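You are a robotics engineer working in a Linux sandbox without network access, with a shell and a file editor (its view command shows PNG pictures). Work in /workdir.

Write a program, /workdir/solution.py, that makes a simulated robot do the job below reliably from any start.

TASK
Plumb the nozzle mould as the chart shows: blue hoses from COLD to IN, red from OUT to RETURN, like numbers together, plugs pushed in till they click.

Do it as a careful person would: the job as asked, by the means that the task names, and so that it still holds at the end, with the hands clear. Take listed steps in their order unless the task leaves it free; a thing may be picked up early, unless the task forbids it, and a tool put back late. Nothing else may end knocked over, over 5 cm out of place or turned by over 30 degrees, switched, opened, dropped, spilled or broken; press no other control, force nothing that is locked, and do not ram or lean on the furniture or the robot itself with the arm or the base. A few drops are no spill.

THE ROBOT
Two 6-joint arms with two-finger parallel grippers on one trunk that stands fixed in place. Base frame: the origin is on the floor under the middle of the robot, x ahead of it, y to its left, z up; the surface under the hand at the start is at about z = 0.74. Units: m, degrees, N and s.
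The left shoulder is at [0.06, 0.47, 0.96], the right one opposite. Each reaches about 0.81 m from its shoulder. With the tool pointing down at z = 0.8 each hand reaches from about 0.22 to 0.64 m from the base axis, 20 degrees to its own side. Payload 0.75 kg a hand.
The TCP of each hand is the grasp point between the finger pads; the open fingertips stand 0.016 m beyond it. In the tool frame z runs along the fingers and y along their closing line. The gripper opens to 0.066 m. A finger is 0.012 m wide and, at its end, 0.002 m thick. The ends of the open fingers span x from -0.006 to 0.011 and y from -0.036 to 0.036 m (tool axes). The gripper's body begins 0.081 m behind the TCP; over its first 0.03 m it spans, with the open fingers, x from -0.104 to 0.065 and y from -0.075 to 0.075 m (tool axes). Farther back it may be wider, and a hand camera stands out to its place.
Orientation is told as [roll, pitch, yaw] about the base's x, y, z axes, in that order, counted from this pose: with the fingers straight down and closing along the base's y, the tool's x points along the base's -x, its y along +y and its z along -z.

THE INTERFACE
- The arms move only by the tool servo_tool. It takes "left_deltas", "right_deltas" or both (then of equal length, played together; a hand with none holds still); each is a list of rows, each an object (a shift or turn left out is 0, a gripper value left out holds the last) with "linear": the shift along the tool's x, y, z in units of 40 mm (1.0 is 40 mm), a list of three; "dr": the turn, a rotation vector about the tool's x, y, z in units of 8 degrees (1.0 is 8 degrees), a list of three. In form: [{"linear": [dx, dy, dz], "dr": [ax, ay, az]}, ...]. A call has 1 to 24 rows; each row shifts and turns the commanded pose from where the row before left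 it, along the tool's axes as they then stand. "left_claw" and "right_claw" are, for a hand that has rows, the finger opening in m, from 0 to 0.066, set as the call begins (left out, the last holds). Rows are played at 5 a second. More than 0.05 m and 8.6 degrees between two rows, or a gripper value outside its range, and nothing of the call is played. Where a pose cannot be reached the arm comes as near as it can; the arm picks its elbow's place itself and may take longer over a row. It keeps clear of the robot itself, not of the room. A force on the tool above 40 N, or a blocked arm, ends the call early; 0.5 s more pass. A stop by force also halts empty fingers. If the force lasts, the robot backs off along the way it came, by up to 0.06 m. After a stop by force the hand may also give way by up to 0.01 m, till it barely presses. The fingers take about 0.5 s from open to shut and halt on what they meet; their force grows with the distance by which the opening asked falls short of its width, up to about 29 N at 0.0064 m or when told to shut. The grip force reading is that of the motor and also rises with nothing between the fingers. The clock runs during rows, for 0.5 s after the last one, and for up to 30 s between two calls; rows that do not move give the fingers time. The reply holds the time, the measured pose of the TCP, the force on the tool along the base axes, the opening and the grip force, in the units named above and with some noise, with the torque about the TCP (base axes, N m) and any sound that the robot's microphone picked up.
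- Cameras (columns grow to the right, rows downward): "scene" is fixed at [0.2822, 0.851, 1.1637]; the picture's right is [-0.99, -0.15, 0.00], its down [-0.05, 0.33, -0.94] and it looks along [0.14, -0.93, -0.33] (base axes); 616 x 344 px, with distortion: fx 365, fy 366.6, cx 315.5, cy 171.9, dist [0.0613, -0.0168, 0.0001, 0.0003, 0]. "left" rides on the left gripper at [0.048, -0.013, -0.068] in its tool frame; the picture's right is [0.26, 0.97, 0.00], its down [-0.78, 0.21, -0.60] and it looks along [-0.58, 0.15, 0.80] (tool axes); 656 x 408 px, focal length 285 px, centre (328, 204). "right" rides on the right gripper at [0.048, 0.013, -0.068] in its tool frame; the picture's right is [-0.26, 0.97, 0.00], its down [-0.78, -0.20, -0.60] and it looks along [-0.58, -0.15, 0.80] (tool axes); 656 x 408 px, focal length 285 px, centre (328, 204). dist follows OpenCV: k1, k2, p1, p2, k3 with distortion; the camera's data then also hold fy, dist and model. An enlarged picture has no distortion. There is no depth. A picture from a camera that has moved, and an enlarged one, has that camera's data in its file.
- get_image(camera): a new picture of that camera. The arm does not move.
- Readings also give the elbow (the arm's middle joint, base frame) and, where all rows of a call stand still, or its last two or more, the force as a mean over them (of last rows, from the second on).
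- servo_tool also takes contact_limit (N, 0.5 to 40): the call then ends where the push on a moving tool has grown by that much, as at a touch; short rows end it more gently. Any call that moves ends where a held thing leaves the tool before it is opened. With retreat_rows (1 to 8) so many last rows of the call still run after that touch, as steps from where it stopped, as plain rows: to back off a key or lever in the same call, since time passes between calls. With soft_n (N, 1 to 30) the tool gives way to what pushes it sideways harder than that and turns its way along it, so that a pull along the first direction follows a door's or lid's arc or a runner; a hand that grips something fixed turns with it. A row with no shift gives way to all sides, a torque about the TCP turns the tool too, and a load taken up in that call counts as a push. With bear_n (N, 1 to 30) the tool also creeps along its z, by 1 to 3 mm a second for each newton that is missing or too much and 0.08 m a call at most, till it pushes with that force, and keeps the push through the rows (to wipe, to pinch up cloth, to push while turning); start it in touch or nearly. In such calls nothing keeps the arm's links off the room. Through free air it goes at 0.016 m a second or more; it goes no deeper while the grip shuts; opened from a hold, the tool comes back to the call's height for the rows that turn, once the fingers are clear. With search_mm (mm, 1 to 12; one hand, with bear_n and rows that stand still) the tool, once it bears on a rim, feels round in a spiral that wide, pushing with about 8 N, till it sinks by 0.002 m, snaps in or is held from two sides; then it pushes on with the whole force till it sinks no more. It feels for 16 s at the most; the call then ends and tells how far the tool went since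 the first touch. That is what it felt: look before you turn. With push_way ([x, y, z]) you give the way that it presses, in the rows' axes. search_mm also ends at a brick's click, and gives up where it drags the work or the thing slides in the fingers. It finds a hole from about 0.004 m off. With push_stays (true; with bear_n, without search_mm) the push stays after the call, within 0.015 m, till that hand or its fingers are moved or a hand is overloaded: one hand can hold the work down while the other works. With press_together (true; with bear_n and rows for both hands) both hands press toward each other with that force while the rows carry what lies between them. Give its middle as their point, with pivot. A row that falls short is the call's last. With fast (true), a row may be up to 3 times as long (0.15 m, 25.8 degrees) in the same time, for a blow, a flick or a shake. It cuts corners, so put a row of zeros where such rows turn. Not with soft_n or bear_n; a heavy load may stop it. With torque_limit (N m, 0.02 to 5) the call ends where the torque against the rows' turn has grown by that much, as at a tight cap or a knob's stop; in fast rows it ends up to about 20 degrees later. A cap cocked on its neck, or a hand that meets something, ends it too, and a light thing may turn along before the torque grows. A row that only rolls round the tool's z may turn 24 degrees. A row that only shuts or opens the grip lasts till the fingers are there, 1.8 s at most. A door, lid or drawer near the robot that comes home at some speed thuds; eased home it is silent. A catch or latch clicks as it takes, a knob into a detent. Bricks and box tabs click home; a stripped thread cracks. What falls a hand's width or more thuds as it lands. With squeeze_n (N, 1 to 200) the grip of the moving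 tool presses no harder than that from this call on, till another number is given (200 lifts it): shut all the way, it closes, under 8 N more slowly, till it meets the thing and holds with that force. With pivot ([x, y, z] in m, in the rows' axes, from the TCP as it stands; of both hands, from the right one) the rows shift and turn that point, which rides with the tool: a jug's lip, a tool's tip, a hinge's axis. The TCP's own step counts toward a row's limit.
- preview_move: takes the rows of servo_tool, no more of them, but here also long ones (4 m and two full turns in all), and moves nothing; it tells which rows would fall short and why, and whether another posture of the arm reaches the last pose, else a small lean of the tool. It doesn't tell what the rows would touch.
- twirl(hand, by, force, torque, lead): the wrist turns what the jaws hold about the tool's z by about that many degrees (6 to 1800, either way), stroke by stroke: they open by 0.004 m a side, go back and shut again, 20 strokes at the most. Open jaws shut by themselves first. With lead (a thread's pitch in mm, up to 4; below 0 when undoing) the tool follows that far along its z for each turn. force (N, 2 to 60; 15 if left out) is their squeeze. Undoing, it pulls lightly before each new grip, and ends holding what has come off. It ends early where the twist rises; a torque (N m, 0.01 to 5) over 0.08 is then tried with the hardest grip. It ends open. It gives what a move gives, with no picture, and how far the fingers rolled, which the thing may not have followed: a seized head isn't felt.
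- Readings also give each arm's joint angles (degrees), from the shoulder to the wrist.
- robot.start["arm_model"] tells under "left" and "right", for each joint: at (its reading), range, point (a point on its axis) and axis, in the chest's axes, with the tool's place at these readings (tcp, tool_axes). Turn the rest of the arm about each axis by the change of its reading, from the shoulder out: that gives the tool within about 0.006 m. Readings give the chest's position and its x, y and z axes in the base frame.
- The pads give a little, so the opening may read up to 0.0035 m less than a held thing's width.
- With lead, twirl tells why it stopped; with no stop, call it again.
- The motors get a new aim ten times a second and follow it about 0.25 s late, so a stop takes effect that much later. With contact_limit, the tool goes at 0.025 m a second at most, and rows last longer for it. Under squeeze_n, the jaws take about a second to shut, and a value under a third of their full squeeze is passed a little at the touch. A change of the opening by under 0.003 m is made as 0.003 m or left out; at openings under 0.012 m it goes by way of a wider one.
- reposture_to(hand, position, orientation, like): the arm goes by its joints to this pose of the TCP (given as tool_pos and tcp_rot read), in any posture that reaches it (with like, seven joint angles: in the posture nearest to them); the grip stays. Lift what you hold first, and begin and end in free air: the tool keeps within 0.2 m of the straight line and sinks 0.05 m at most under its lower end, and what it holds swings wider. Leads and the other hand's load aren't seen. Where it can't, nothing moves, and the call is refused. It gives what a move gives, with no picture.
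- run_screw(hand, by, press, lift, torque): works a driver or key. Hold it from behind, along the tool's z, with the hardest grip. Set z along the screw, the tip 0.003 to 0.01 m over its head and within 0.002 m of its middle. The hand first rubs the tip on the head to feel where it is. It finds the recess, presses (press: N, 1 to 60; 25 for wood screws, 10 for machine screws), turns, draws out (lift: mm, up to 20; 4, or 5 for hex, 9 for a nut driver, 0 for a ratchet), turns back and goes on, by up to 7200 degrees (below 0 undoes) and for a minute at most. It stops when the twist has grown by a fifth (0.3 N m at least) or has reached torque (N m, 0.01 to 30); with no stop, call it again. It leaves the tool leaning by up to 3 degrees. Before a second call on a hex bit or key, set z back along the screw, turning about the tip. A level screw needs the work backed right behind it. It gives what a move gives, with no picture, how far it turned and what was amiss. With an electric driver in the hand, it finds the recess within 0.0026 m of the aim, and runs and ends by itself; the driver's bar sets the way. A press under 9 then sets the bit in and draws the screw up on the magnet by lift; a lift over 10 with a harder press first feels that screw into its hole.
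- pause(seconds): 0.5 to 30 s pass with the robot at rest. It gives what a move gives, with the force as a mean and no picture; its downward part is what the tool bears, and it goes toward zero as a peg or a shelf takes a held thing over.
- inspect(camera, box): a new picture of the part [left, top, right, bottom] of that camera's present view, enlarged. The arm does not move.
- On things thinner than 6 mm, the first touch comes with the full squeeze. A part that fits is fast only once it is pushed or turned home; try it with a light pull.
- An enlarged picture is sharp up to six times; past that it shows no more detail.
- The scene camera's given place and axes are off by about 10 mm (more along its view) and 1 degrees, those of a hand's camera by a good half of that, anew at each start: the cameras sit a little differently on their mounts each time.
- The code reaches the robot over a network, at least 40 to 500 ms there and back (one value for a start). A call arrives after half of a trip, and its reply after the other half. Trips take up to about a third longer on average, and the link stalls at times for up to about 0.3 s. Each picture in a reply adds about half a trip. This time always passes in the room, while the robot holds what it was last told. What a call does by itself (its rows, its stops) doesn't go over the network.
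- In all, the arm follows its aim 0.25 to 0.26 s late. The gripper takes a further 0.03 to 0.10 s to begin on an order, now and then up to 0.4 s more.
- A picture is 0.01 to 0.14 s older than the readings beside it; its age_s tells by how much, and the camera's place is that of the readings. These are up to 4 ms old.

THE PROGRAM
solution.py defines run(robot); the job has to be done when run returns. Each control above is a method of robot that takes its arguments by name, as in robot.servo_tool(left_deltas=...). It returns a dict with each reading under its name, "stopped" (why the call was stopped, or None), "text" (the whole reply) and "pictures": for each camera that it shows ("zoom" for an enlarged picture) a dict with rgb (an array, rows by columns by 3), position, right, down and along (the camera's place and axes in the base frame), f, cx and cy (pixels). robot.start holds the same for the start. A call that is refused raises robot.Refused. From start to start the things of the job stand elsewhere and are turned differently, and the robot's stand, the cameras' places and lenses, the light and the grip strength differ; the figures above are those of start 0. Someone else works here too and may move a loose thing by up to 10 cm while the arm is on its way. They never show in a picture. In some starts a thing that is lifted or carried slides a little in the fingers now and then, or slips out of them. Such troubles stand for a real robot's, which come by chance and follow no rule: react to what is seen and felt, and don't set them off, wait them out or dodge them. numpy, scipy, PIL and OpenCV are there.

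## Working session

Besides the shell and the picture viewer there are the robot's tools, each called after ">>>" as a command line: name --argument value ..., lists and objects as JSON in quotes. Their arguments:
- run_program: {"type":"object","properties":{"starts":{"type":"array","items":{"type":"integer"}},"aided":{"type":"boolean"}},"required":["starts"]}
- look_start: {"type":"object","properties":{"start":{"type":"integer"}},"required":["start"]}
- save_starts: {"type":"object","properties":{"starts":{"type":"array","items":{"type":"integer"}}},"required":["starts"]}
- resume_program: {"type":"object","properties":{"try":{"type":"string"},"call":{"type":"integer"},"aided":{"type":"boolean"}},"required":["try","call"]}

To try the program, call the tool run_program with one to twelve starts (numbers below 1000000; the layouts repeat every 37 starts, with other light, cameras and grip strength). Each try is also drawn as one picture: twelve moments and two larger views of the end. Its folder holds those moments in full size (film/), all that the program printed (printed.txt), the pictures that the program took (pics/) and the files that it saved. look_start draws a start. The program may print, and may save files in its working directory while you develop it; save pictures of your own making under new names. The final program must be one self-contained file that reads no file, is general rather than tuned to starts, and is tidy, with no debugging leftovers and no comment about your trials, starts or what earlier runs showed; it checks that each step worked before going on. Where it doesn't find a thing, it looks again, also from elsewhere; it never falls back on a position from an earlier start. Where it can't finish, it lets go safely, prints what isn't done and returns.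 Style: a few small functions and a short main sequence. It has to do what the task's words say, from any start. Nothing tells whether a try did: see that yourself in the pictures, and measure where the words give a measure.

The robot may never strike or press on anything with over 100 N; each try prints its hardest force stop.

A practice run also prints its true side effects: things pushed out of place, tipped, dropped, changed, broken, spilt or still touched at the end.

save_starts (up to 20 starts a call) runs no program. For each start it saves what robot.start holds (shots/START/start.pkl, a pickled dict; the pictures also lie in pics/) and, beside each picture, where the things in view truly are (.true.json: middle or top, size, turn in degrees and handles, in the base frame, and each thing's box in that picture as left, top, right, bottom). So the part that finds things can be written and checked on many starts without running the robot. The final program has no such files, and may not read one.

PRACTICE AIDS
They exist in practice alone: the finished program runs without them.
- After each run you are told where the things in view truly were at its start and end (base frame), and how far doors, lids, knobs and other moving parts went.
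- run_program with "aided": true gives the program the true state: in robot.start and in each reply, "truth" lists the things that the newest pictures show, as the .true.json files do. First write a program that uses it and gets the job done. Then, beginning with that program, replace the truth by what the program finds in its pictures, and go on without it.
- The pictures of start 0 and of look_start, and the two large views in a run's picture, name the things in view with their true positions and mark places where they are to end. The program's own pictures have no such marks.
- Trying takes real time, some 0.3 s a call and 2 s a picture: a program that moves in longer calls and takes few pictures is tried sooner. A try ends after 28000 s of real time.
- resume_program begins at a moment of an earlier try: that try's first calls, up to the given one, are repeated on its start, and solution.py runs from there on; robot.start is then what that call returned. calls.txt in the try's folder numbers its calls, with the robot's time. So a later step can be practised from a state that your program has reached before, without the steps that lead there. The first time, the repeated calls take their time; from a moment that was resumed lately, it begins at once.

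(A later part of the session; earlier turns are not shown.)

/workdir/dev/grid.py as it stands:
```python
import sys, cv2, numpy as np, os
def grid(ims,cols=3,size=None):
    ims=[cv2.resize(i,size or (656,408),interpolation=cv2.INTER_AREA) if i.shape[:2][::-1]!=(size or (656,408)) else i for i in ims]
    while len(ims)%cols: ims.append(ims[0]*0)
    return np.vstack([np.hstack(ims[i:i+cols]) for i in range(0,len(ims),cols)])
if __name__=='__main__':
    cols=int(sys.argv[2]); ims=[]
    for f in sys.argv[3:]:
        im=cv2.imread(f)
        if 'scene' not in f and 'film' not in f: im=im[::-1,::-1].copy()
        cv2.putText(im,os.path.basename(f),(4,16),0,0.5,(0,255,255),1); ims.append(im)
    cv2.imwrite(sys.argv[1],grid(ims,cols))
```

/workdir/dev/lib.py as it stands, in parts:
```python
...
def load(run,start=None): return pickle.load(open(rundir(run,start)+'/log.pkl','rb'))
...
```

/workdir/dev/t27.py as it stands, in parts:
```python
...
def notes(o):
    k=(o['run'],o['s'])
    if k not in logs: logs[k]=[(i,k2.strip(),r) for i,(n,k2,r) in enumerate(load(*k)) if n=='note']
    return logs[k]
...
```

>>> run_program --starts '[1002]' --aided true

```text
start 1002: the program ran to its end; ended at 2105 s after 1107 calls; force stops 2, the hardest at 47 N; side effects: none; picture: runs/051_start1002/film.png
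truly, at the start (base frame, m): blue hose middle [0.4, 0.245, 0.748]; blue hose plug middle [0.432, 0.425, 0.748], turned -41.0 degrees; blue hose plug middle [0.508, 0.097, 0.748], turned -113.0 degrees; blue hose middle [0.33, 0.157, 0.747]; blue hose plug middle [0.402, 0.327, 0.748], turned -53.0 degrees; blue hose plug middle [0.396, -0.017, 0.748], turned -131.0 degrees; blue hose middle [0.439, 0.207, 0.745]; blue hose plug middle [0.514, 0.377, 0.748], turned -55.0 degrees; blue hose plug middle [0.491, 0.024, 0.748], turned -140.0 degrees; red hose middle [0.323, -0.195, 0.747]; red hose plug middle [0.325, -0.008, 0.748], turned -29.0 degrees; red hose middle [0.439, -0.358, 0.745]; red hose plug middle [0.523, -0.19, 0.748], turned -55.0 degrees; red hose middle [0.418, -0.216, 0.751]; red hose plug middle [0.453, -0.035, 0.748], turned -40.0 degrees; red hose plug middle [0.51, -0.38, 0.748], turned -120.0 degrees
truly, at the end (base frame, m): blue hose middle [0.453, 0.176, 0.778]; blue hose plug middle [0.545, 0.3, 0.79], turned -90.0 degrees; blue hose plug middle [0.545, 0.053, 0.79], turned -91.0 degrees; blue hose middle [0.453, 0.086, 0.783]; blue hose plug middle [0.545, 0.21, 0.79], turned -91.0 degrees; blue hose plug middle [0.545, -0.038, 0.79], turned -90.0 degrees; blue hose middle [0.454, 0.132, 0.774]; blue hose plug middle [0.544, 0.255, 0.79], turned -90.0 degrees; blue hose plug middle [0.545, 0.008, 0.79], turned -92.0 degrees; red hose middle [0.453, -0.206, 0.78]; red hose plug middle [0.545, -0.083, 0.79], turned -89.0 degrees; red hose plug middle [0.545, -0.33, 0.79], turned -91.0 degrees; red hose middle [0.453, -0.296, 0.777]; red hose plug middle [0.545, -0.173, 0.79], turned -89.0 degrees; red hose plug middle [0.544, -0.42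, 0.79], turned -90.0 degrees; red hose middle [0.453, -0.249, 0.792]
calls 1752 real 953 cpu 264
```

```bash
cd /workdir; python3 dev/sumr.py 51; grep -v "plugs\|scan" runs/051_start1002/notes.txt | awk '/MOVE.*\(3, /{p=1} p' | cut -c1-170 | head -130
```

```text
1002 : 22 21 [255 20 e1 f  None3] 11 10 12 20 01 02 00 30 [834 31 e4 f  None3] [930 31 e4 f  None3] {1033 TUG 29} p5.9 [1064 31 e4 f  None3] [1160 31 e4 f  None3] [1254 31 e3 f21  home] [1343 32 e4 f  None3] [1439 32 e2 f  None3] {1519 TUG 14} p5.9 [1548 32 e4 f  None3] [1648 32 e4 f24  home]
774 MOVE 59 [ 0.455 -0.266  0.747] (3, 0) right 20 0 0
778 hover 1.0 [-0.5 -0.6  0.8] [ 454.1 -266.6  748.2]
780   glide [ 0.3  0.6 -0. ] [ 0.3 -0.1 -0.2 -0.   0.   0. ]
782   down [-0.6  1.7  0.5]
784   grip 14.4 32.9 [-9.5 -1.6 13.8]
788 look 0.9 [ 1.  -1.5 -1.9] [ 0.1 -0.2  0.2]
789 socket 0.78 [-0.5 -0.6  0.6]
790 strain 22 1
792   glide [-2.6  0.6  0.6] [-0.4 -0.3 -0.8  0.6 -0.  -0.8]
794   glide [-2.4 -0.6 -0.5] [-0.3 -0.3 -0.8  0.4 -0.1 -0.7]
796   glide [-1.7  0.4  0.4] [-0.3 -0.3 -0.8  0.6  0.  -0.8]
798   enter [0.2 0.3 0. ]
800   push 5 0 [0.4 0.5 0.1] [ 0.4 -0.4] [-10.1, -2.0, 6.2]  
802   push 9 0 [2.1 0.7 0.5] [0.4 0.1] [-10.8, 0.2, 1.3]  
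804   push 12 0 [5.4 0.8 1.5] [0.4 0.3] [-13.8, -2.3, 1.8]  
806   push 14 0 [7.6 0.8 1.8] [0.1 0.1] [-22.9, -4.1, 2.3]  
808   push 16 0 [9.5 0.8 1.1] [-0.2  0. ] [-24.9, -5.6, 4.0]  
810   push 18 0 [10.5  0.8  0.4] [-0.2 -0.1] [-25.1, -0.9, 6.2]  
812   push 20 0 [11.3  0.9  0.2] [-0.  -0.2] [-30.2, -3.8, 6.1]  
814   push 21 0 [14.9  0.9  0.2] [0.1 0.2] [-25.6, -1.2, 2.4] snap 
816 DONE home
834 MOVE 1 [ 0.481 -0.411  0.747] (3, 1) right 20 0 0
838 hover 1.0 [-1.6  0.   1.2] [ 478.9 -411.4  748.5]
840   glide [-0.2 -0.9 -0.4] [ 0.3 -0.2 -0.  -0.4 -0.1  0.3]
842   down [-0.7 -0.7  2.8]
845   grip 14.4 33.3 [-8.   0.2 16.5]
849 look 0.87 [ 2.4 -1.2 -2.7] [ 0.4 -0.4  1. ]
850 socket 0.67 [-0.5 -0.8  0.8]
851 strain 19 4
853   glide [-3.3  0.7 -0.7] [-0.2 -0.3 -0.9 -0.1  0.4  0.1]
855   glide [-2.1  0.2  0. ] [-0.2 -0.3 -0.8 -0.4  0.2  0.2]
857   enter [-1.5  0.6 -0.3]
859   push 5 0 [-1.4  0.6 -0.6] [-0.1 -0.4] [-6.6, 1.8, 7.1]  
861   push 9 0 [-1.3  0.6 -0.6] [-0.2 -0.4] [-14.4, -1.3, 4.1]  
865 look 0.83 [-0.6 -0.5 -0.2] [-0.3  0.  -0.7]
866 socket 0.83 [ 0.1 -0.2 -0.4]
867 strain 20 4
869   glide [-2.5  0.   0.7] [-0.3 -0.3 -0.9  0.5  0.3 -0.6]
871   enter [-0.9  0.4 -0.1]
873   push 5 0 [-0.8  0.4 -0.2] [-0.2 -0.8] [-7.9, -0.8, 6.3]  
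875   push 9 0 [-0.4  0.6 -0. ] [-0.3 -0.6] [-12.6, 1.0, 7.6]  
879 look 0.88 [ 0.1 -0.1 -0.2] [-0.5  0.  -1.3]
880 socket 0.67 [-0.1 -0.3 -0.7]
881 strain 22 5
883   glide [-1.3  0.6 -0.1] [-0.2 -0.1 -1.1  0.2  0.4 -0.2]
885   enter [-1.1  0.6 -1. ]
887   push 5 0 [-1.1  0.7 -0.9] [-0.2 -0.7] [-13.1, -1.4, 4.0]  
889   push 9 0 [-0.9  0.8 -0.8] [-0.1 -0.6] [-9.8, 0.7, 5.7]  
893 look 0.87 [ 0.2  0.2 -0.3] [-0.7 -0.1 -2. ]
894 socket 0.78 [ 0.   0.2 -0.7]
895 strain 26 9
897   glide [-3.2 -1.1 -1.2] [-0.2 -0.2 -0.9  0.3  0.2 -0.3]
899   glide [-2.6 -0.5 -0.6] [-0.3 -0.2 -1.   0.6  0.3 -0.6]
901   glide [-1.8  0.8 -0.1] [-0.3 -0.2 -0.9  0.4  0.1 -0.6]
903   glide [-2.   0.1 -0.2] [-0.2 -0.2 -0.9  0.   0.2 -0.1]
905   enter [-1.6  0.6 -1.2]
907   push 5 0 [-1.5  0.6 -1.2] [-0.3 -0.8] [-10.3, -1.4, 7.1]  
909   push 9 0 [-1.4  0.6 -1.4] [-0.3 -0.7] [-11.7, 0.5, 4.4]  
912 DONE None
930 MOVE 51 [ 0.477 -0.415  0.748] (3, 1) right 20 0 0
934 hover 0.99 [-2.  -0.3  1. ] [ 475.5 -415.3  748.7]
936   glide [ 0.2 -1.1  0.4] [ 0.2 -0.2 -0.1 -0.1  0.1  0.1]
938   down [-2.5 -1.2  2.5]
941   grip 14.4 33.0 [-8.7  1.7 16.5]
945 look 0.81 [ 3.3 -1.6 -3.1] [ 0.4 -1.   1.1]
946 socket 0.78 [-0.6 -1.   0.8]
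947 strain 19 4
949   glide [-2.5  0.5 -0.5] [-0.3 -0.2 -0.9  0.3  0.3 -0.3]
951   glide [-3.5 -0.9 -0.8] [-0.3 -0.1 -1.2  0.8  0.5 -0.9]
953   glide [-1.7  0.1  0.8] [-0.3 -0.1 -1.2  0.9  0.4 -0.9]
955   glide [-1.9  0.6  0. ] [-0.4 -0.1 -1.1  0.8  0.3 -0.8]
957   enter [-2.   0.4 -1.7]
959   push 5 0 [-1.6  0.3 -1.8] [-0.1 -0.8] [-5.8, 1.2, 4.7]  
961   push 9 0 [-1.4  0.3 -1.6] [-0.1 -0.7] [-10.0, 1.0, 4.3]  
965 look 0.88 [-0.6 -0.2 -1. ] [-1.7  0.6 -5. ]
966 socket 0.72 [ 0.2 -0.2 -0.3]
967 strain 27 11
969   glide [-2.7  0.6 -0.8] [-0.2 -0.3 -0.8 -0.1  0.1  0.1]
971   glide [-2.7  0.2  0.6] [-0.4 -0.2 -1.   0.4  0.3 -0.5]
973   enter [-1.4  0.4 -0.8]
975   push 5 0 [-1.4  0.4 -0.7] [-0.3 -0.8] [-6.1, 0.8, 6.0]  
977   push 9 0 [-1.2  0.5 -0.9] [-0.2 -0.7] [-10.8, 1.0, 6.3]  
981 look 0.87 [-0.6  0.2 -0.1] [-0.7  0.2 -2.6]
982 socket 0.89 [-0.2 -0.1 -0.7]
983 strain 31 13
985   glide [-2.6  0.   1. ] [-0.2 -0.3 -0.7  0.2 -0.  -0.2]
987   glide [-2.7 -0.5 -0.7] [-0.1 -0.2 -0.9 -0.   0.1  0.1]
989   glide [-1.6  0.2  0.2] [-0.3 -0.2 -1.   0.3  0.3 -0.4]
991   enter [-0.7  0.8 -0.1]
993   push 5 0 [-0.7  0.9 -0.2] [ 0.  -0.6] [-8.8, 0.0, 5.5]  
995   push 9 0 [-0.4  0.8 -0.1] [ 0.  -0.5] [-11.4, -0.7, 5.3]  
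999 look 0.92 [-0.6 -0.9  0.3] [-0.2 -0.2 -1. ]
1000 socket 0.83 [-0.2  0.1 -0.6]
1001 strain 33 13
1003   glide [-2.7 -0.8 -0.1] [-0.1 -0.3 -0.9 -0.1  0.2 -0. ]
1005   glide [-2.4 -0.4  0.3] [-0.1 -0.2 -0.9 -0.1  0.2 -0.1]
1007   enter [ 0.  -0.3 -0.6]
1009   push 5 0 [ 0.  -0.3 -0.7] [-0.1 -0.5] [-15.7, -2.1, 4.8]  
1011   push 9 0 [ 0.3 -0.3 -0.6] [ 0.1 -0.5] [-11.4, 0.3, 6.9]  
1014 DONE None
1033 TUG 29 right [ 449.  -383.6  759.4] [-2.1 30.9  0. ] [-0.   0.  -9.2]
1037   glide [ 0.6  0.9 -1.5] [-0.2 -0.3  0.1  0.3 -0.2 -0.3]
1039   glide [-0.6  0.3 -1.3] [-0.2 -0.4 -0.   0.3 -0.1 -0.2]
1041   down [-0.6 -0.5  3.8]
1044   pinch 5.8999999999999995
1064 MOVE 1 [ 0.465 -0.392  0.748] (3, 1) right 20 0 0
1068 hover 0.99 [-0.9 -0.6  0.7] [ 464.3 -392.8  748.4]
1070   glide [-0.  -1.2 -1.9] [ 0.2 -0.2 -0.2 -0.1  0.   0.1]
1072   glide [-0.7  0.1 -0.9] [ 0.1 -0.3 -0.1 -0.1 -0.2 -0.1]
1074   down [0.7 1.1 2.6]
1077   grip 14.4 33.1 [-7.6 -1.2 16.1]
1081 look 0.81 [ 2.2 -1.5 -2.3] [ 0.5 -0.8  1.4]
1082 socket 0.72 [-0.4 -1.1  0.6]
1083 strain 19 4
1085   glide [-2.9  0.5 -0.5] [-0.3 -0.3 -0.8  0.2  0.1 -0.1]
1087   glide [-2.2  0.   0.4] [-0.3 -0.3 -0.7  0.2 -0.2 -0.1]
1089   enter [-1.8  0.6 -1.3]
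1091   push 5 0 [-1.5  0.7 -1.6] [-0.2 -0.5] [-6.8, 0.4, 5.1]  
1093   push 9 0 [ 0.5  0.9 -0.8] [0.1 0. ] [-8.7, 1.0, 0.1]  
1097 look 0.86 [-0.6  0.  -0.8] [-1.2  0.4 -3.4]
1098 socket 0.67 [ 0.  -0.1 -0.1]
1099 strain 24 6
1101   glide [-2.2  1.8 -0.4] [-0.2 -0.1 -1.   0.   0.1  0. ]
1103   glide [-1.   1.3  0.8] [-0.2 -0.1 -0.9 -0.3  0.1  0.3]
1105   glide [-2.   0.5 -0.2] [-0.2 -0.2 -0.8 -0.3  0.   0.2]
1107   enter [-1.7  0.7 -0.7]
1109   push 5 0 [-1.6  0.7 -0.7] [-0.1 -0.5] [-6.9, 0.6, 7.2]  
1111   push 9 0 [-1.7  0.8 -0.6] [-0.2 -0.4] [-12.2, 0.6, 5.7]  
1115 look 0.86 [-0.1 -0.1 -0.6] [-0.7  0.1 -2.2]
1116 socket 0.67 [-0.1 -0.  -0.8]
```

```bash
cd /workdir/dev; python3 - <<'E'
from lib import *
L=load(51,1002)
for i in (797,799,801,856,858,860,870,884,904):
    n,k,r=L[i]
    if n=='note': print(i,k); continue
    T=r.get('truth')
    print(i,n,None if T is None else [(t['name'],t.get('middle'),t.get('turn')) for t in T if 'plug' in t['name'] and t['middle'][2]>0.77][:3])
print([t for t in L[848-1][2].get('truth',[])][:3])
E
grep -ln "true\|truth" *.py | tr '\n' ' '; cat footer.py
```

```text
ba2.py ba3.py base.py col.py exp1.py exp2.py exp4.py exp5.py layouts.py lib.py solution_final_a.py t14.py t16.py t17.py t18.py t19.py t22.py t6.py 

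# ---- development harness ----
import pickle as _pk, time as _tm, traceback as _tb
np.set_printoptions(precision=4, suppress=True, linewidth=200)
class _Rec:
    def __init__(s, robot):
        s.r, s.start, s.Refused = robot, robot.start, robot.Refused
        s.log = [('start', {}, s.pack(robot.start))]
    def pack(s, r):
        r = {k: v for k, v in r.items() if k != 'text' or r.get('stopped') or 'short' in v or len(v) < 500}
        r['pictures'] = {k: {**p, 'rgb': cv2.imencode('.png', p['rgb'], [cv2.IMWRITE_PNG_COMPRESSION, 1])[1]} for k, p in (r.get('pictures') or {}).items()}
        return r
    def __getattr__(s, name):
        def call(**k):
            try: r = getattr(s.r, name)(**k)
            except s.Refused as e:
                s.log.append((name, k, str(e))); print('REFUSED', name, str(e)[:200]); raise
            s.log.append((name, k, s.pack(r)))
            return r
        return call
def note(tag, *values):
    REC.log.append(('note', tag, values))
    with np.printoptions(precision=3 if tag == 'MOVE' else 1): _notes.write(' '.join([str(len(REC.log) - 1), tag, *map(str, values)]) + '\n'); _notes.flush()
_run = run
def run(robot):
    global REC, _notes
    _notes = open('notes.txt', 'w')
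    REC = _Rec(robot); t = _tm.time(); c = _tm.process_time()
    try: _run(REC)
    except Exception: print(_tb.format_exc()[-1500:])
    finally: _pk.dump(REC.log, open('log.pkl', 'wb'))
    print('calls', len(REC.log), 'real', round(_tm.time() - t), 'cpu', round(_tm.process_time() - c))Traceback (most recent call last):
  File "<stdin>", line 7, in <module>
KeyError: 'middle'
```

```bash
cd /workdir/dev; python3 - <<'E'
from lib import *
L=load(51,1002)
print(L[856][2]['truth'][:4]); print(L[847][0], L[847][2]['truth'][:6])
print([t for t in L[856][2]['truth']])
E
```

```text
[{'name': 'blue hose', 'centre': [0.453, 0.176, 0.778], 'corners': [[0.519, 0.053, 0.79], [0.519, 0.3, 0.79], [0.458, 0.276, 0.78], [0.45, 0.082, 0.778]], 'top_z': 0.79}, {'name': 'blue hose plug', 'centre': [0.545, 0.3, 0.79], 'size': [0.016, 0.016, 0.038], 'yaw': -90.0, 'tilt': 90, 'foot_top_z': [0.78, 0.799]}, {'name': 'blue hose plug', 'centre': [0.545, 0.053, 0.79], 'size': [0.016, 0.016, 0.038], 'yaw': -91.0, 'tilt': 90, 'foot_top_z': [0.78, 0.8]}, {'name': 'blue hose', 'centre': [0.453, 0.086, 0.783], 'corners': [[0.519, -0.038, 0.79], [0.519, 0.211, 0.79], [0.45, 0.18, 0.783], [0.45, -0.008, 0.782]], 'top_z': 0.79}]
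servo_tool [{'name': 'blue hose', 'centre': [0.453, 0.176, 0.778], 'corners': [[0.519, 0.053, 0.79], [0.519, 0.3, 0.79], [0.458, 0.276, 0.78], [0.45, 0.082, 0.778]], 'top_z': 0.79}, {'name': 'blue hose plug', 'centre': [0.545, 0.3, 0.79], 'size': [0.016, 0.016, 0.038], 'yaw': -90.0, 'tilt': 90, 'foot_top_z': [0.78, 0.799]}, {'name': 'blue hose plug', 'centre': [0.545, 0.053, 0.79], 'size': [0.016, 0.016, 0.038], 'yaw': -91.0, 'tilt': 90, 'foot_top_z': [0.78, 0.8]}, {'name': 'blue hose', 'centre': [0.453, 0.086, 0.783], 'corners': [[0.519, -0.038, 0.79], [0.519, 0.211, 0.79], [0.45, 0.18, 0.783], [0.45, -0.008, 0.782]], 'top_z': 0.79}, {'name': 'blue hose plug', 'centre': [0.545, 0.21, 0.79], 'size': [0.016, 0.016, 0.038], 'yaw': -91.0, 'tilt': 89, 'foot_top_z': [0.78, 0.8]}, {'name': 'blue hose plug', 'centre': [0.545, -0.038, 0.79], 'size': [0.016, 0.016, 0.038], 'yaw': -90.0, 'tilt': 90, 'foot_top_z': [0.781, 0.799]}]
[{'name': 'blue hose', 'centre': [0.453, 0.176, 0.778], 'corners': [[0.519, 0.053, 0.79], [0.519, 0.3, 0.79], [0.458, 0.276, 0.78], [0.45, 0.082, 0.778]], 'top_z': 0.79}, {'name': 'blue hose plug', 'centre': [0.545, 0.3, 0.79], 'size': [0.016, 0.016, 0.038], 'yaw': -90.0, 'tilt': 90, 'foot_top_z': [0.78, 0.799]}, {'name': 'blue hose plug', 'centre': [0.545, 0.053, 0.79], 'size': [0.016, 0.016, 0.038], 'yaw': -91.0, 'tilt': 90, 'foot_top_z': [0.78, 0.8]}, {'name': 'blue hose', 'centre': [0.453, 0.086, 0.783], 'corners': [[0.519, -0.038, 0.79], [0.519, 0.211, 0.79], [0.45, 0.18, 0.783], [0.45, -0.008, 0.782]], 'top_z': 0.79}, {'name': 'blue hose plug', 'centre': [0.545, 0.21, 0.79], 'size': [0.016, 0.016, 0.038], 'yaw': -91.0, 'tilt': 89, 'foot_top_z': [0.78, 0.8]}, {'name': 'blue hose plug', 'centre': [0.545, -0.038, 0.79], 'size': [0.016, 0.016, 0.038], 'yaw':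 -90.0, 'tilt': 90, 'foot_top_z': [0.781, 0.799]}, {'name': 'blue hose', 'centre': [0.454, 0.132, 0.774], 'corners': [[0.519, 0.009, 0.79], [0.518, 0.255, 0.79], [0.457, 0.232, 0.777], [0.451, 0.039, 0.774]], 'top_z': 0.79}, {'name': 'blue hose plug', 'centre': [0.544, 0.255, 0.79], 'size': [0.016, 0.016, 0.038], 'yaw': -90.0, 'tilt': 90, 'foot_top_z': [0.78, 0.799]}, {'name': 'blue hose plug', 'centre': [0.545, 0.008, 0.79], 'size': [0.016, 0.016, 0.038], 'yaw': -92.0, 'tilt': 91, 'foot_top_z': [0.78, 0.799]}, {'name': 'red hose', 'centre': [0.453, -0.207, 0.777], 'corners': [[0.519, -0.33, 0.789], [0.519, -0.083, 0.79], [0.452, -0.115, 0.778], [0.458, -0.307, 0.778]], 'top_z': 0.79}, {'name': 'red hose plug', 'centre': [0.545, -0.083, 0.79], 'size': [0.016, 0.016, 0.038], 'yaw': -89.0, 'tilt': 91, 'foot_top_z': [0.781, 0.799]}, {'name': 'red hose plug', 'centre': [0.545, -0.33, 0.79], 'size': [0.016, 0.016, 0.038], 'yaw': -90.0, 'tilt': 92, 'foot_top_z': [0.781, 0.799]}, {'name': 'red hose', 'centre': [0.437, -0.298, 0.758], 'corners': [[0.519, -0.173, 0.79], [0.473, -0.185, 0.781], [0.445, -0.442, 0.747], [0.456, -0.458, 0.748]], 'top_z': 0.79}, {'name': 'red hose plug', 'centre': [0.545, -0.173, 0.79], 'size': [0.016, 0.016, 0.038], 'yaw': -89.0, 'tilt': 90, 'foot_top_z': [0.781, 0.799]}, {'name': 'red hose plug', 'centre': [0.473, -0.478, 0.748], 'size': [0.016, 0.016, 0.038], 'yaw': -140.0, 'tilt': 90, 'foot_top_z': [0.738, 0.758]}, {'name': 'red hose', 'centre': [0.447, -0.247, 0.789], 'corners': [[0.519, -0.128, 0.79], [0.449, -0.156, 0.781], [0.45, -0.345, 0.802], [0.506, -0.376, 0.789]], 'top_z': 0.802}]
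```

```bash
cd /workdir/dev; cat > t29.py <<'E'
"true tip against believed tip at each entry"
from lib import *
L=load(*sys.argv[1:3]); face=float(sys.argv[3]); y0=float(sys.argv[4])
P=[0.315,0.0675,-0.0675,-0.315]
for i,(n,k,r) in enumerate(L):
    if n=='note' and k=='MOVE': s=r[2]; hand=r[3]; sock=np.array([face,y0+P[s[0]]+0.045*(1-s[1]),0.79]); print('MOVE',s,r[3:])
    if n=='note' and k.strip()=='enter':
        rep=L[i-1][2]; T=[t for t in rep.get('truth',[]) if 'plug' in t['name'] and np.linalg.norm(np.array(t['centre'])-sock)<0.03]
        after=L[i+4][2][2] if L[i+4][0]=='note' else None
        if T:
            t=T[0]; yaw=np.radians(t['yaw']+90); c=np.array(t['centre'])-sock
            print(i,'believed',r[0].round(1),'true centre',(c*1e3).round(1),'yaw',t['yaw']+90,'tilt',t['tilt'],'tip y %.1f'%(1e3*(c[1]+0.019*np.sin(yaw))), t['foot_top_z'],'after',after.round(1))
        else: print(i,'believed',r[0].round(1),'after',after.round(1))
E
python3 t29.py 51 1002 0.55 -0.06; python3 - <<'E'
from lib import *
L=load(51,1002)
print([r for n,k,r in L if n=='note' and k=='cal'])
E
```

```text
MOVE (2, 2) ('right', 20, 0, 0)
116 believed [-0.4  0.3 -0. ] true centre [-17.   -0.5   0. ] yaw 1.0 tilt 90 tip y -0.2 [0.781, 0.798] after [1.7 0.6 0.5]
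MOVE (2, 1) ('right', 20, 0, 0)
200 believed [0.  0.6 0.4] true centre [-17.   -0.5   0. ] yaw 0.0 tilt 90 tip y -0.5 [0.781, 0.798] after [2.1 0.6 1.1]
MOVE (2, 0) ('right', 20, 0, 0)
278 believed [-0.9  0.6 -0.6] true centre [-18.    0.5  -1. ] yaw 0.0 tilt 90 tip y 0.5 [0.78, 0.798] after [-0.4  1.  -0.2]
MOVE (1, 1) ('left', 25, 0, -12)
347 believed [ 1.5 -0.1 -0.7] true centre [-17.   -0.5  -1. ] yaw 0.0 tilt 90 tip y -0.5 [0.78, 0.799] after [ 4.4  0.1 -0.4]
MOVE (1, 0) ('left', 25, 0, -12)
424 believed [ 1.   0.2 -0.3] true centre [-17.    0.5   0. ] yaw 0.0 tilt 90 tip y 0.5 [0.78, 0.8] after [ 3.3  0.5 -0.2]
MOVE (1, 2) ('right', 25, 0, 12)
494 believed [0.6 0.3 0.3] true centre [-17.    0.5   0. ] yaw 0.0 tilt 89 tip y 0.5 [0.781, 0.799] after [2.1 0.3 0.5]
MOVE (2, 0) ('right', 20, 0, 0)
556 believed [0.5 0.4 0.2] true centre [-17.   -0.5   0. ] yaw 1.0 tilt 90 tip y -0.2 [0.781, 0.799] after [2.5 0.4 0.5]
MOVE (0, 1) ('left', 25, 0, 0)
618 believed [ 1.6 -0.3 -0.4] true centre [-18.   0.   0.] yaw 0.0 tilt 90 tip y 0.0 [0.781, 0.8] after [ 4.2 -0.1 -0.3]
MOVE (0, 2) ('left', 20, 0, 0)
675 believed [ 2.   0.7 -0.5] true centre [-17.   1.   0.] yaw 0.0 tilt 90 tip y 1.0 [0.78, 0.799] after [ 3.4  0.3 -0. ]
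MOVE (0, 0) ('left', 20, 0, 0)
735 believed [ 1.2  0.8 -0.7] true centre [-18.   1.  -1.] yaw 0.0 tilt 90 tip y 1.0 [0.78, 0.799] after [ 3.4  0.2 -0.1]
MOVE (3, 0) ('right', 20, 0, 0)
798 believed [0.2 0.3 0. ] true centre [-17.   0.  -1.] yaw 1.0 tilt 90 tip y 0.3 [0.781, 0.798] after [2.1 0.7 0.5]
MOVE (3, 1) ('right', 20, 0, 0)
857 believed [-1.5  0.6 -0.3] after [-1.3  0.6 -0.6]
871 believed [-0.9  0.4 -0.1] after [-0.4  0.6 -0. ]
885 believed [-1.1  0.6 -1. ] after [-0.9  0.8 -0.8]
905 believed [-1.6  0.6 -1.2] after [-1.4  0.6 -1.4]
MOVE (3, 1) ('right', 20, 0, 0)
957 believed [-2.   0.4 -1.7] after [-1.4  0.3 -1.6]
973 believed [-1.4  0.4 -0.8] after [-1.2  0.5 -0.9]
991 believed [-0.7  0.8 -0.1] after [-0.4  0.8 -0.1]
1007 believed [ 0.  -0.3 -0.6] after [ 0.3 -0.3 -0.6]
MOVE (3, 1) ('right', 20, 0, 0)
1089 believed [-1.8  0.6 -1.3] after [ 0.5  0.9 -0.8]
1107 believed [-1.7  0.7 -0.7] after [-1.7  0.8 -0.6]
1121 believed [-2.1  1.  -1.4] after [-1.7  1.  -1.5]
1135 believed [-0.8 -0.2 -0.9] after [-0.4 -0.  -0.8]
MOVE (3, 1) ('right', 20, -7, 0)
1181 believed [-1.4  0.2 -1.9] after [-1.   0.2 -1.6]
1197 believed [-0.7  0.8  0. ] after [1.2 1.  0.7]
1211 believed [-1.   0.6 -0.2] after [1.4 1.  0.8]
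1229 believed [-0.5  0.8  0. ] after [0.2 0.9 0.3]
MOVE (3, 1) ('right', 20, -7, 0)
1275 believed [-1.1  0.4 -1.2] after [-0.5  0.6 -0.9]
1293 believed [-1.   0.  -0.8] after [-0.6  0.2 -0.6]
1307 believed [-0.2  0.2  0.1] after [1.9 0.7 0.9]
MOVE (3, 2) ('right', 20, 0, 0)
1366 believed [-2.5  0.3 -2.8] true centre [-18.  -1.  -3.] yaw 2.0 tilt 93 tip y -0.3 [0.777, 0.798] after [-2.3  0.3 -2.9]
1382 believed [-2.1  0.1 -0.6] true centre [-18.  -1.  -1.] yaw 0.0 tilt 89 tip y -1.0 [0.779, 0.798] after [-1.9  0.2 -0.9]
1396 believed [-1.9  0.3 -1. ] true centre [-18.  -1.  -2.] yaw 1.0 tilt 91 tip y -0.7 [0.779, 0.798] after [-1.7  0.3 -1.6]
1414 believed [-0.3  0.7 -0.3] true centre [-18.   0.  -1.] yaw 1.0 tilt 89 tip y 0.3 [0.78, 0.799] after [-0.1  0.6 -0.2]
MOVE (3, 2) ('right', 20, 0, 0)
1474 believed [-1.9  0.9 -3.9] true centre [-18.  -1.  -3.] yaw 3.0 tilt 97 tip y -0.0 [0.776, 0.799] after [-1.4  1.  -4.2]
1488 believed [-1.3  0.4 -1. ] true centre [-18.  -1.  -1.] yaw 0.0 tilt 90 tip y -1.0 [0.779, 0.798] after [-1.4  0.5 -1.4]
MOVE (3, 2) ('right', 20, 0, 0)
1575 believed [-1.8  0.3 -1. ] true centre [-18.  -1.  -1.] yaw 1.0 tilt 91 tip y -0.7 [0.779, 0.798] after [-1.3  0.3 -0.7]
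1589 believed [-1.8  0.6 -1. ] true centre [-18.   0.  -1.] yaw 1.0 tilt 91 tip y 0.3 [0.779, 0.798] after [-1.7  0.6 -1.2]
1609 believed [-1.9  0.5 -0.9] true centre [-18.  -1.  -1.] yaw 1.0 tilt 90 tip y -0.7 [0.779, 0.798] after [-1.6  0.3 -1.1]
1623 believed [-1.7  0.6 -1.2] true centre [-18.  -1.  -2.] yaw 1.0 tilt 91 tip y -0.7 [0.779, 0.798] after [-1.5  0.6 -1. ]
MOVE (3, 2) ('right', 20, 0, 0)
1675 believed [-2.5  0.7 -3. ] true centre [-18.  -1.  -2.] yaw 2.0 tilt 95 tip y -0.3 [0.777, 0.799] after [-2.1  0.7 -2.8]
1691 believed [-2.3  0.1 -1.7] true centre [-19.  -1.  -2.] yaw 1.0 tilt 90 tip y -0.7 [0.778, 0.798] after [-2.1  0.1 -1.9]
1707 believed [-1.   0.4 -0.5] true centre [-18.  -1.  -1.] yaw 0.0 tilt 89 tip y -1.0 [0.779, 0.799] after [-0.7  0.6 -0.4]
1723 believed [-0.   0.2  0. ] true centre [-17.   0.   0.] yaw 1.0 tilt 90 tip y 0.3 [0.78, 0.799] after [1.8 0.7 0.6]
[(array([[ 0.5509,  0.2601,  0.7904,  0.0115],
       [ 0.5547,  0.0122,  0.7902,  0.01  ],
       [ 0.5561, -0.1228,  0.7902,  0.01  ],
       [ 0.5579, -0.3711,  0.7903,  0.0097]]), [array([-0.038 , -0.0038, -0.0002,  0.0709,  0.0113, -0.0012,  0.0102, -0.0005, -0.014 ,  0.0064,  0.001 , -0.0002]), array([-0.0268, -0.0058, -0.0044,  0.094 , -0.022 , -0.0067,  0.0063,  0.005 ,  0.0003,  0.0005,  0.0029, -0.0005])])]
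```

```bash
cd /workdir/dev; cat > t30.py <<'E'
"entry statistics"
import glob,re,sys,numpy as np,pickle
np.set_printoptions(precision=2,suppress=True,linewidth=200)
def vec(l,k=0): return np.array(re.findall(r'\[([^\]]*)\]',l)[k].replace(',',' ').split(),float)
def entries(runs):
  E=[]
  for run in runs:
    for d in sorted(glob.glob(f'/workdir/runs/{run:03d}_start*')):
        try: T=open(d+'/notes.txt').read().splitlines()
        except Exception: continue
        for l in T:
            w=l.split()
            if len(w)<2 or not w[0].isdigit(): continue
            if w[1]=='MOVE': s=tuple(map(int,re.findall(r'\((\d), (\d)\)',l)[0])); hand='left' if 'left' in l else 'right'; pitch=int(w[-3]); k=0; e=None
            if w[1]=='look': look=vec(l); 
            if w[1]=='socket': g=[]; e=None
            if w[1]=='glide':
                try: g.append(vec(l))
                except NameError: pass
            if w[1]=='enter': e=dict(d=d[-13:].split('/')[-1],i=int(w[0]),s=s,hand=hand,k=k,g=g[-1],ng=len(g),e=vec(l),p=[],snap=None,pitch=pitch); E.append(e); k+=1
            if w[1]=='push' and e is not None:
                e['p'].append(vec(l))
                if 'snap' in l: e['snap']=vec(l); e['f']=int(w[2])
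  return E
if __name__=='__main__':
    E=entries(map(int,sys.argv[1:]))
    ok=np.array([e['snap'] is not None for e in E]); print(len(E),ok.mean())
    for h in('left','right'):
      for row in range(4):
        S=[e for e in E if e['hand']==h and e['s'][0]==row and e['k']==0 and '1002' not in e['d']]
        G=[e for e in S if e['snap'] is not None]
        if len(G)<3: continue
        f=lambda X:'%s±%s'%(np.mean(X,0),np.std(X,0))
        print(h,row,len(G),len(S),'glide',f([e['g'] for e in G]),'enter',f([e['e'] for e in G]),'p9',f([e['p'][1] for e in G]),'snap',f([e['snap'] for e in G]))
    for e in E:
        if e['snap'] is None and '1002' not in e['d']: print(e['d'],e['i'],e['s'],e['hand'],e['k'],e['g'],e['e'],e['p'][1],len(e['p']))
E
python3 t30.py 36 44 47 48 49 51
```

```text
535 0.9177570093457944
left 0 117 120 glide [-2.14  0.03 -0.03]±[0.46 0.34 0.33] enter [ 1.52  0.03 -0.32]±[0.45 0.48 0.42] p9 [ 3.67  0.18 -0.16]±[0.74 0.32 0.3 ] snap [13.8   0.36  0.34]±[0.65 0.51 0.44]
left 1 70 71 glide [-2.07 -0.07 -0.01]±[0.6  0.33 0.38] enter [ 1.27 -0.15 -0.31]±[0.44 0.5  0.45] p9 [ 3.57  0.2  -0.12]±[0.65 0.4  0.32] snap [13.96  0.44  0.53]±[0.79 0.75 0.4 ]
right 1 48 50 glide [-2.09 -0.05 -0.15]±[0.6  0.34 0.32] enter [ 1.36  0.13 -0.27]±[0.42 0.46 0.33] p9 [ 3.79 -0.13 -0.2 ]±[0.7  0.4  0.26] snap [13.75 -0.32  0.2 ]±[0.59 0.66 0.29]
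right 2 118 120 glide [-2.11 -0.01 -0.11]±[0.64 0.34 0.3 ] enter [ 1.4   0.09 -0.28]±[0.45 0.44 0.38] p9 [ 3.68 -0.05 -0.18]±[0.73 0.28 0.22] snap [13.9  -0.15  0.4 ]±[0.67 0.55 0.34]
right 3 117 120 glide [-2.2   0.04 -0.06]±[0.55 0.33 0.35] enter [ 1.74 -0.11 -0.26]±[0.43 0.56 0.38] p9 [ 3.76 -0.12 -0.12]±[0.86 0.27 0.29] snap [14.2  -0.18  0.5 ]±[0.82 0.36 0.3 ]
036_start42 873 (3, 2) right 0 [-2.7 -0.1 -0.1] [ 1.7 -0.1 -0.6] [ 5.  -0.1  1.1] 5
036_start44 233 (1, 2) right 0 [-2.5  0.4 -0.2] [ 0.5  1.1 -0.4] [ 1.   0.5 -0.7] 2
036_start44 251 (1, 2) right 1 [0.1 0.5 0. ] [ 1.  -0.3 -0.8] [ 1.4 -0.4 -0.8] 2
044_start84 1171 (3, 2) right 0 [-1.4  0.3  0.3] [ 1.2  0.6 -0.4] [ 1.6  0.2 -0.5] 2
044_start95 716 (3, 1) right 0 [-2.5  0.5 -0.1] [ 1.1 -0.   0.1] [2.2 0.  0.5] 7
047_start117 572 (0, 1) left 0 [-1.9 -0.3 -0.3] [ 0.6 -0.1 -1.5] [ 1.4  0.2 -1.2] 2
047_start119 199 (2, 2) right 0 [-1.7  0.3  0.3] [-0.   0.9 -0.1] [ 1.1  0.7 -0.8] 2
047_start128 603 (0, 1) left 0 [-2.2 -0.7 -0.1] [ 1.2 -0.3 -0.7] [ 1.5 -0.4 -0.6] 2
048_start134 292 (2, 0) right 0 [-1.8  0.3  0.2] [ 0.6  1.  -0.9] [ 1.5 -0.1 -2. ] 2
048_start137 420 (1, 1) right 0 [-0.7  0.3  0.5] [-0.   0.4 -0.7] [ 1.  -0.1 -0.9] 2
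049_start143 393 (1, 1) left 0 [-3.3 -0.2 -0.7] [ 0.1 -0.9 -0.2] [ 0.5 -0.3  0. ] 2
049_start146 663 (0, 0) left 0 [-2.3 -0.6 -0.1] [ 0.6  0.3 -0.4] [ 0.8  0.1 -0.5] 2
```

```bash
cd /workdir/dev; cat > t31.py <<'E'
from t30 import *
import collections
E=entries([36,44,47,48,49,51])
G=collections.defaultdict(list)
for e in E:
    if e['snap'] is not None and e['k']==0: G[e['d'],e['hand']].append(e)
rows=[]
for key,es in G.items():
    if len(es)<4: continue
    s=1 if key[1]=='right' else -1
    m=lambda f:np.mean([f(e) for e in es],0)*[1,s,1]
    rows.append((key,len(es),m(lambda e:e['e']),m(lambda e:e['p'][1]),m(lambda e:e['p'][2]),m(lambda e:e['snap']),np.std([e['p'][1] for e in es],0)))
rows.sort(key=lambda r:r[3][0])
for r in rows[:8]+rows[-6:]: print(*r)
X=np.array([np.r_[r[2],r[3],r[5]] for r in rows]); print(X.mean(0),X.std(0)); print(np.corrcoef(X.T)); print(np.mean([r[6] for r in rows],0))
E
python3 t31.py
```

```text
('051_start1002', 'right') 5 [0.18 0.38 0.18] [2.1  0.52 0.62] [4.5  0.36 0.46] [12.5   0.68  0.4 ] [0.25 0.15 0.24]
('049_start140', 'left') 5 [ 0.56  0.2  -0.42] [ 2.8  -0.12  0.26] [ 5.18 -0.3   0.2 ] [12.48 -0.6   0.6 ] [0.32 0.2  0.17]
('049_start143', 'left') 5 [ 0.9  -0.2  -0.54] [ 2.92 -0.62 -0.08] [ 4.68 -0.78  0.06] [13.98 -1.24  1.04] [0.9  0.52 0.7 ]
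('047_start117', 'left') 4 [ 1.2  -0.3  -0.18] [3.   0.07 0.02] [ 4.42 -0.    0.  ] [13.62  0.17  0.28] [0.52 0.19 0.27]
('048_start137', 'right') 7 [ 1.36  0.17 -0.4 ] [ 3.16 -0.19 -0.16] [ 5.47 -0.17  0.23] [13.99 -0.34  0.54] [1.01 0.29 0.33]
('036_start42', 'left') 5 [ 1.44  0.04 -0.38] [ 3.16  0.36 -0.06] [ 4.68  0.3  -0.04] [13.66  0.52  0.34] [0.8  0.3  0.19]
('044_start83', 'right') 8 [ 1.19  0.21 -0.5 ] [ 3.19 -0.09  0.  ] [ 5.09 -0.2   0.07] [13.35 -0.21  0.39] [0.64 0.15 0.19]
('049_start141', 'right') 9 [ 1.41 -0.   -0.06] [ 3.2   0.31 -0.21] [ 4.58  0.34 -0.07] [14.32  0.53  0.51] [0.86 0.27 0.26]
('049_start145', 'right') 6 [ 1.73  0.13 -0.25] [ 4.22  0.28 -0.35] [6.43 0.27 0.15] [13.97  0.58  0.23] [0.3  0.13 0.1 ]
('036_start50', 'left') 5 [ 1.8   0.2  -0.54] [ 4.22 -0.24 -0.42] [ 6.78 -0.4   0.1 ] [14.28 -0.42  0.16] [0.34 0.19 0.17]
('036_start41', 'right') 8 [ 1.95 -0.46 -0.23] [ 4.25 -0.09 -0.3 ] [ 6.53 -0.1   0.17] [14.16  0.12  0.21] [0.8  0.26 0.18]
('036_start41', 'left') 4 [ 2.08  0.08 -0.4 ] [ 4.33 -0.08 -0.28] [ 6.85 -0.23  0.03] [14.35  0.12  0.17] [0.45 0.24 0.08]
('044_start110', 'left') 5 [ 1.5  -0.18 -0.3 ] [ 4.42 -0.36 -0.2 ] [ 6.32 -0.58  0.02] [14.5  -0.78  0.5 ] [0.7  0.1  0.13]
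('044_start107', 'right') 6 [ 1.58  0.38 -0.37] [ 5.13 -0.08 -0.08] [ 7.65 -0.15  0.13] [14.3  -0.17  0.22] [0.97 0.18 0.19]
[ 1.48  0.02 -0.29  3.68 -0.12 -0.14 13.92 -0.26  0.41] [0.28 0.2  0.18 0.41 0.25 0.18 0.43 0.49 0.16]
[[ 1.   -0.17 -0.02  0.66 -0.17 -0.56  0.52 -0.   -0.23]
 [-0.17  1.    0.07 -0.01  0.24  0.08 -0.14  0.1   0.01]
 [-0.02  0.07  1.   -0.14  0.17  0.3  -0.06  0.22 -0.04]
 [ 0.66 -0.01 -0.14  1.   -0.15 -0.51  0.57 -0.03 -0.3 ]
 [-0.17  0.24  0.17 -0.15  1.    0.22 -0.18  0.94 -0.15]
 [-0.56  0.08  0.3  -0.51  0.22  1.   -0.44  0.15  0.18]
 [ 0.52 -0.14 -0.06  0.57 -0.18 -0.44  1.   -0.07 -0.15]
 [-0.    0.1   0.22 -0.03  0.94  0.15 -0.07  1.   -0.23]
 [-0.23  0.01 -0.04 -0.3  -0.15  0.18 -0.15 -0.23  1.  ]]
[0.6  0.21 0.21]
```

```bash
cd /workdir/dev; cat > t32.py <<'E'
import t30,glob,re,numpy as np,collections
from t30 import vec
R=[]
for run in (36,44,47,48,49,51):
  for d in sorted(glob.glob(f'/workdir/runs/{run:03d}_start*')):
    try: T=open(d+'/notes.txt').read().splitlines()
    except Exception: continue
    for l in T:
        w=l.split()
        if len(w)<2 or not w[0].isdigit(): continue
        if w[1]=='MOVE': hand=-1 if 'left' in l else 1; k=0; P=[]; row=int(re.findall(r'\((\d), (\d)\)',l)[0][0])
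        if w[1]=='look' and k==0: look=vec(l)
        if w[1]=='socket': k+=1; so=vec(l)
        if w[1]=='push' and k==1:
            P.append(vec(l))
            if 'snap' in l: R.append((d[-13:],hand,row,np.r_[so,look,P[1],P[-1]]*([1,hand,1]*4)))
X=np.array([r[3] for r in R]); print(X.mean(0),X.std(0)); print(np.corrcoef(X.T)[6:,:6])
G=collections.defaultdict(list)
for r in R: G[r[:2]].append(r[3])
Y=np.array([np.mean(v,0) for v in G.values() if len(v)>3]); print(Y.std(0)); print(np.corrcoef(Y.T)[6:,:6])
for k,v in G.items():
    if '1002' in k[0] or '140' in k[0] or '107' in k[0]: print(k,np.mean(v,0))
E
python3 t32.py
```

```text
[-0.3  -0.12 -0.05  0.32 -0.16 -0.79  3.68 -0.12 -0.15 13.93 -0.26  0.41] [0.25 0.35 0.44 0.76 0.73 0.57 0.77 0.33 0.29 0.76 0.56 0.37]
[[-0.02  0.09  0.03 -0.05  0.14  0.08]
 [-0.03  0.09  0.05 -0.    0.14 -0.15]
 [ 0.02 -0.23  0.05 -0.04 -0.23 -0.1 ]
 [-0.02  0.13  0.   -0.23  0.21  0.27]
 [-0.04  0.11  0.09 -0.04  0.14 -0.08]
 [ 0.01 -0.05 -0.06 -0.12 -0.01 -0.03]]
[0.13 0.31 0.33 0.41 0.71 0.31 0.41 0.25 0.18 0.43 0.49 0.16]
[[-0.07  0.2  -0.03 -0.14  0.31  0.26]
 [-0.09  0.17  0.14 -0.02  0.04 -0.25]
 [ 0.07 -0.43  0.25  0.16 -0.41 -0.37]
 [ 0.    0.25 -0.03 -0.31  0.44  0.42]
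 [-0.09  0.19  0.2  -0.13  0.09 -0.12]
 [ 0.11 -0.17  0.17 -0.05 -0.09  0.05]]
('/044_start107', -1) [-0.48 -0.08 -0.18  0.15  0.18 -0.75  3.82 -0.2  -0.18 14.33 -0.27  0.37]
('/044_start107', 1) [-0.37 -0.33 -0.1   0.32 -0.7  -1.    5.13 -0.08 -0.08 14.3  -0.17  0.22]
('/049_start140', 1) [-0.29 -0.17 -0.47  0.5   0.13 -0.89  3.49 -0.56 -0.3  13.89 -1.11  0.21]
('/049_start140', -1) [-0.12 -0.9  -0.04  0.54 -1.7  -1.2   2.8  -0.12  0.26 12.48 -0.6   0.6 ]
('051_start1002', 1) [-0.2  -0.48 -0.42  0.5  -1.64 -1.66  2.1   0.52  0.62 12.5   0.68  0.4 ]
('051_start1002', -1) [-0.2   0.14  0.14  0.14 -0.02 -0.82  3.74 -0.2  -0.2  13.76 -0.56  0.5 ]
```

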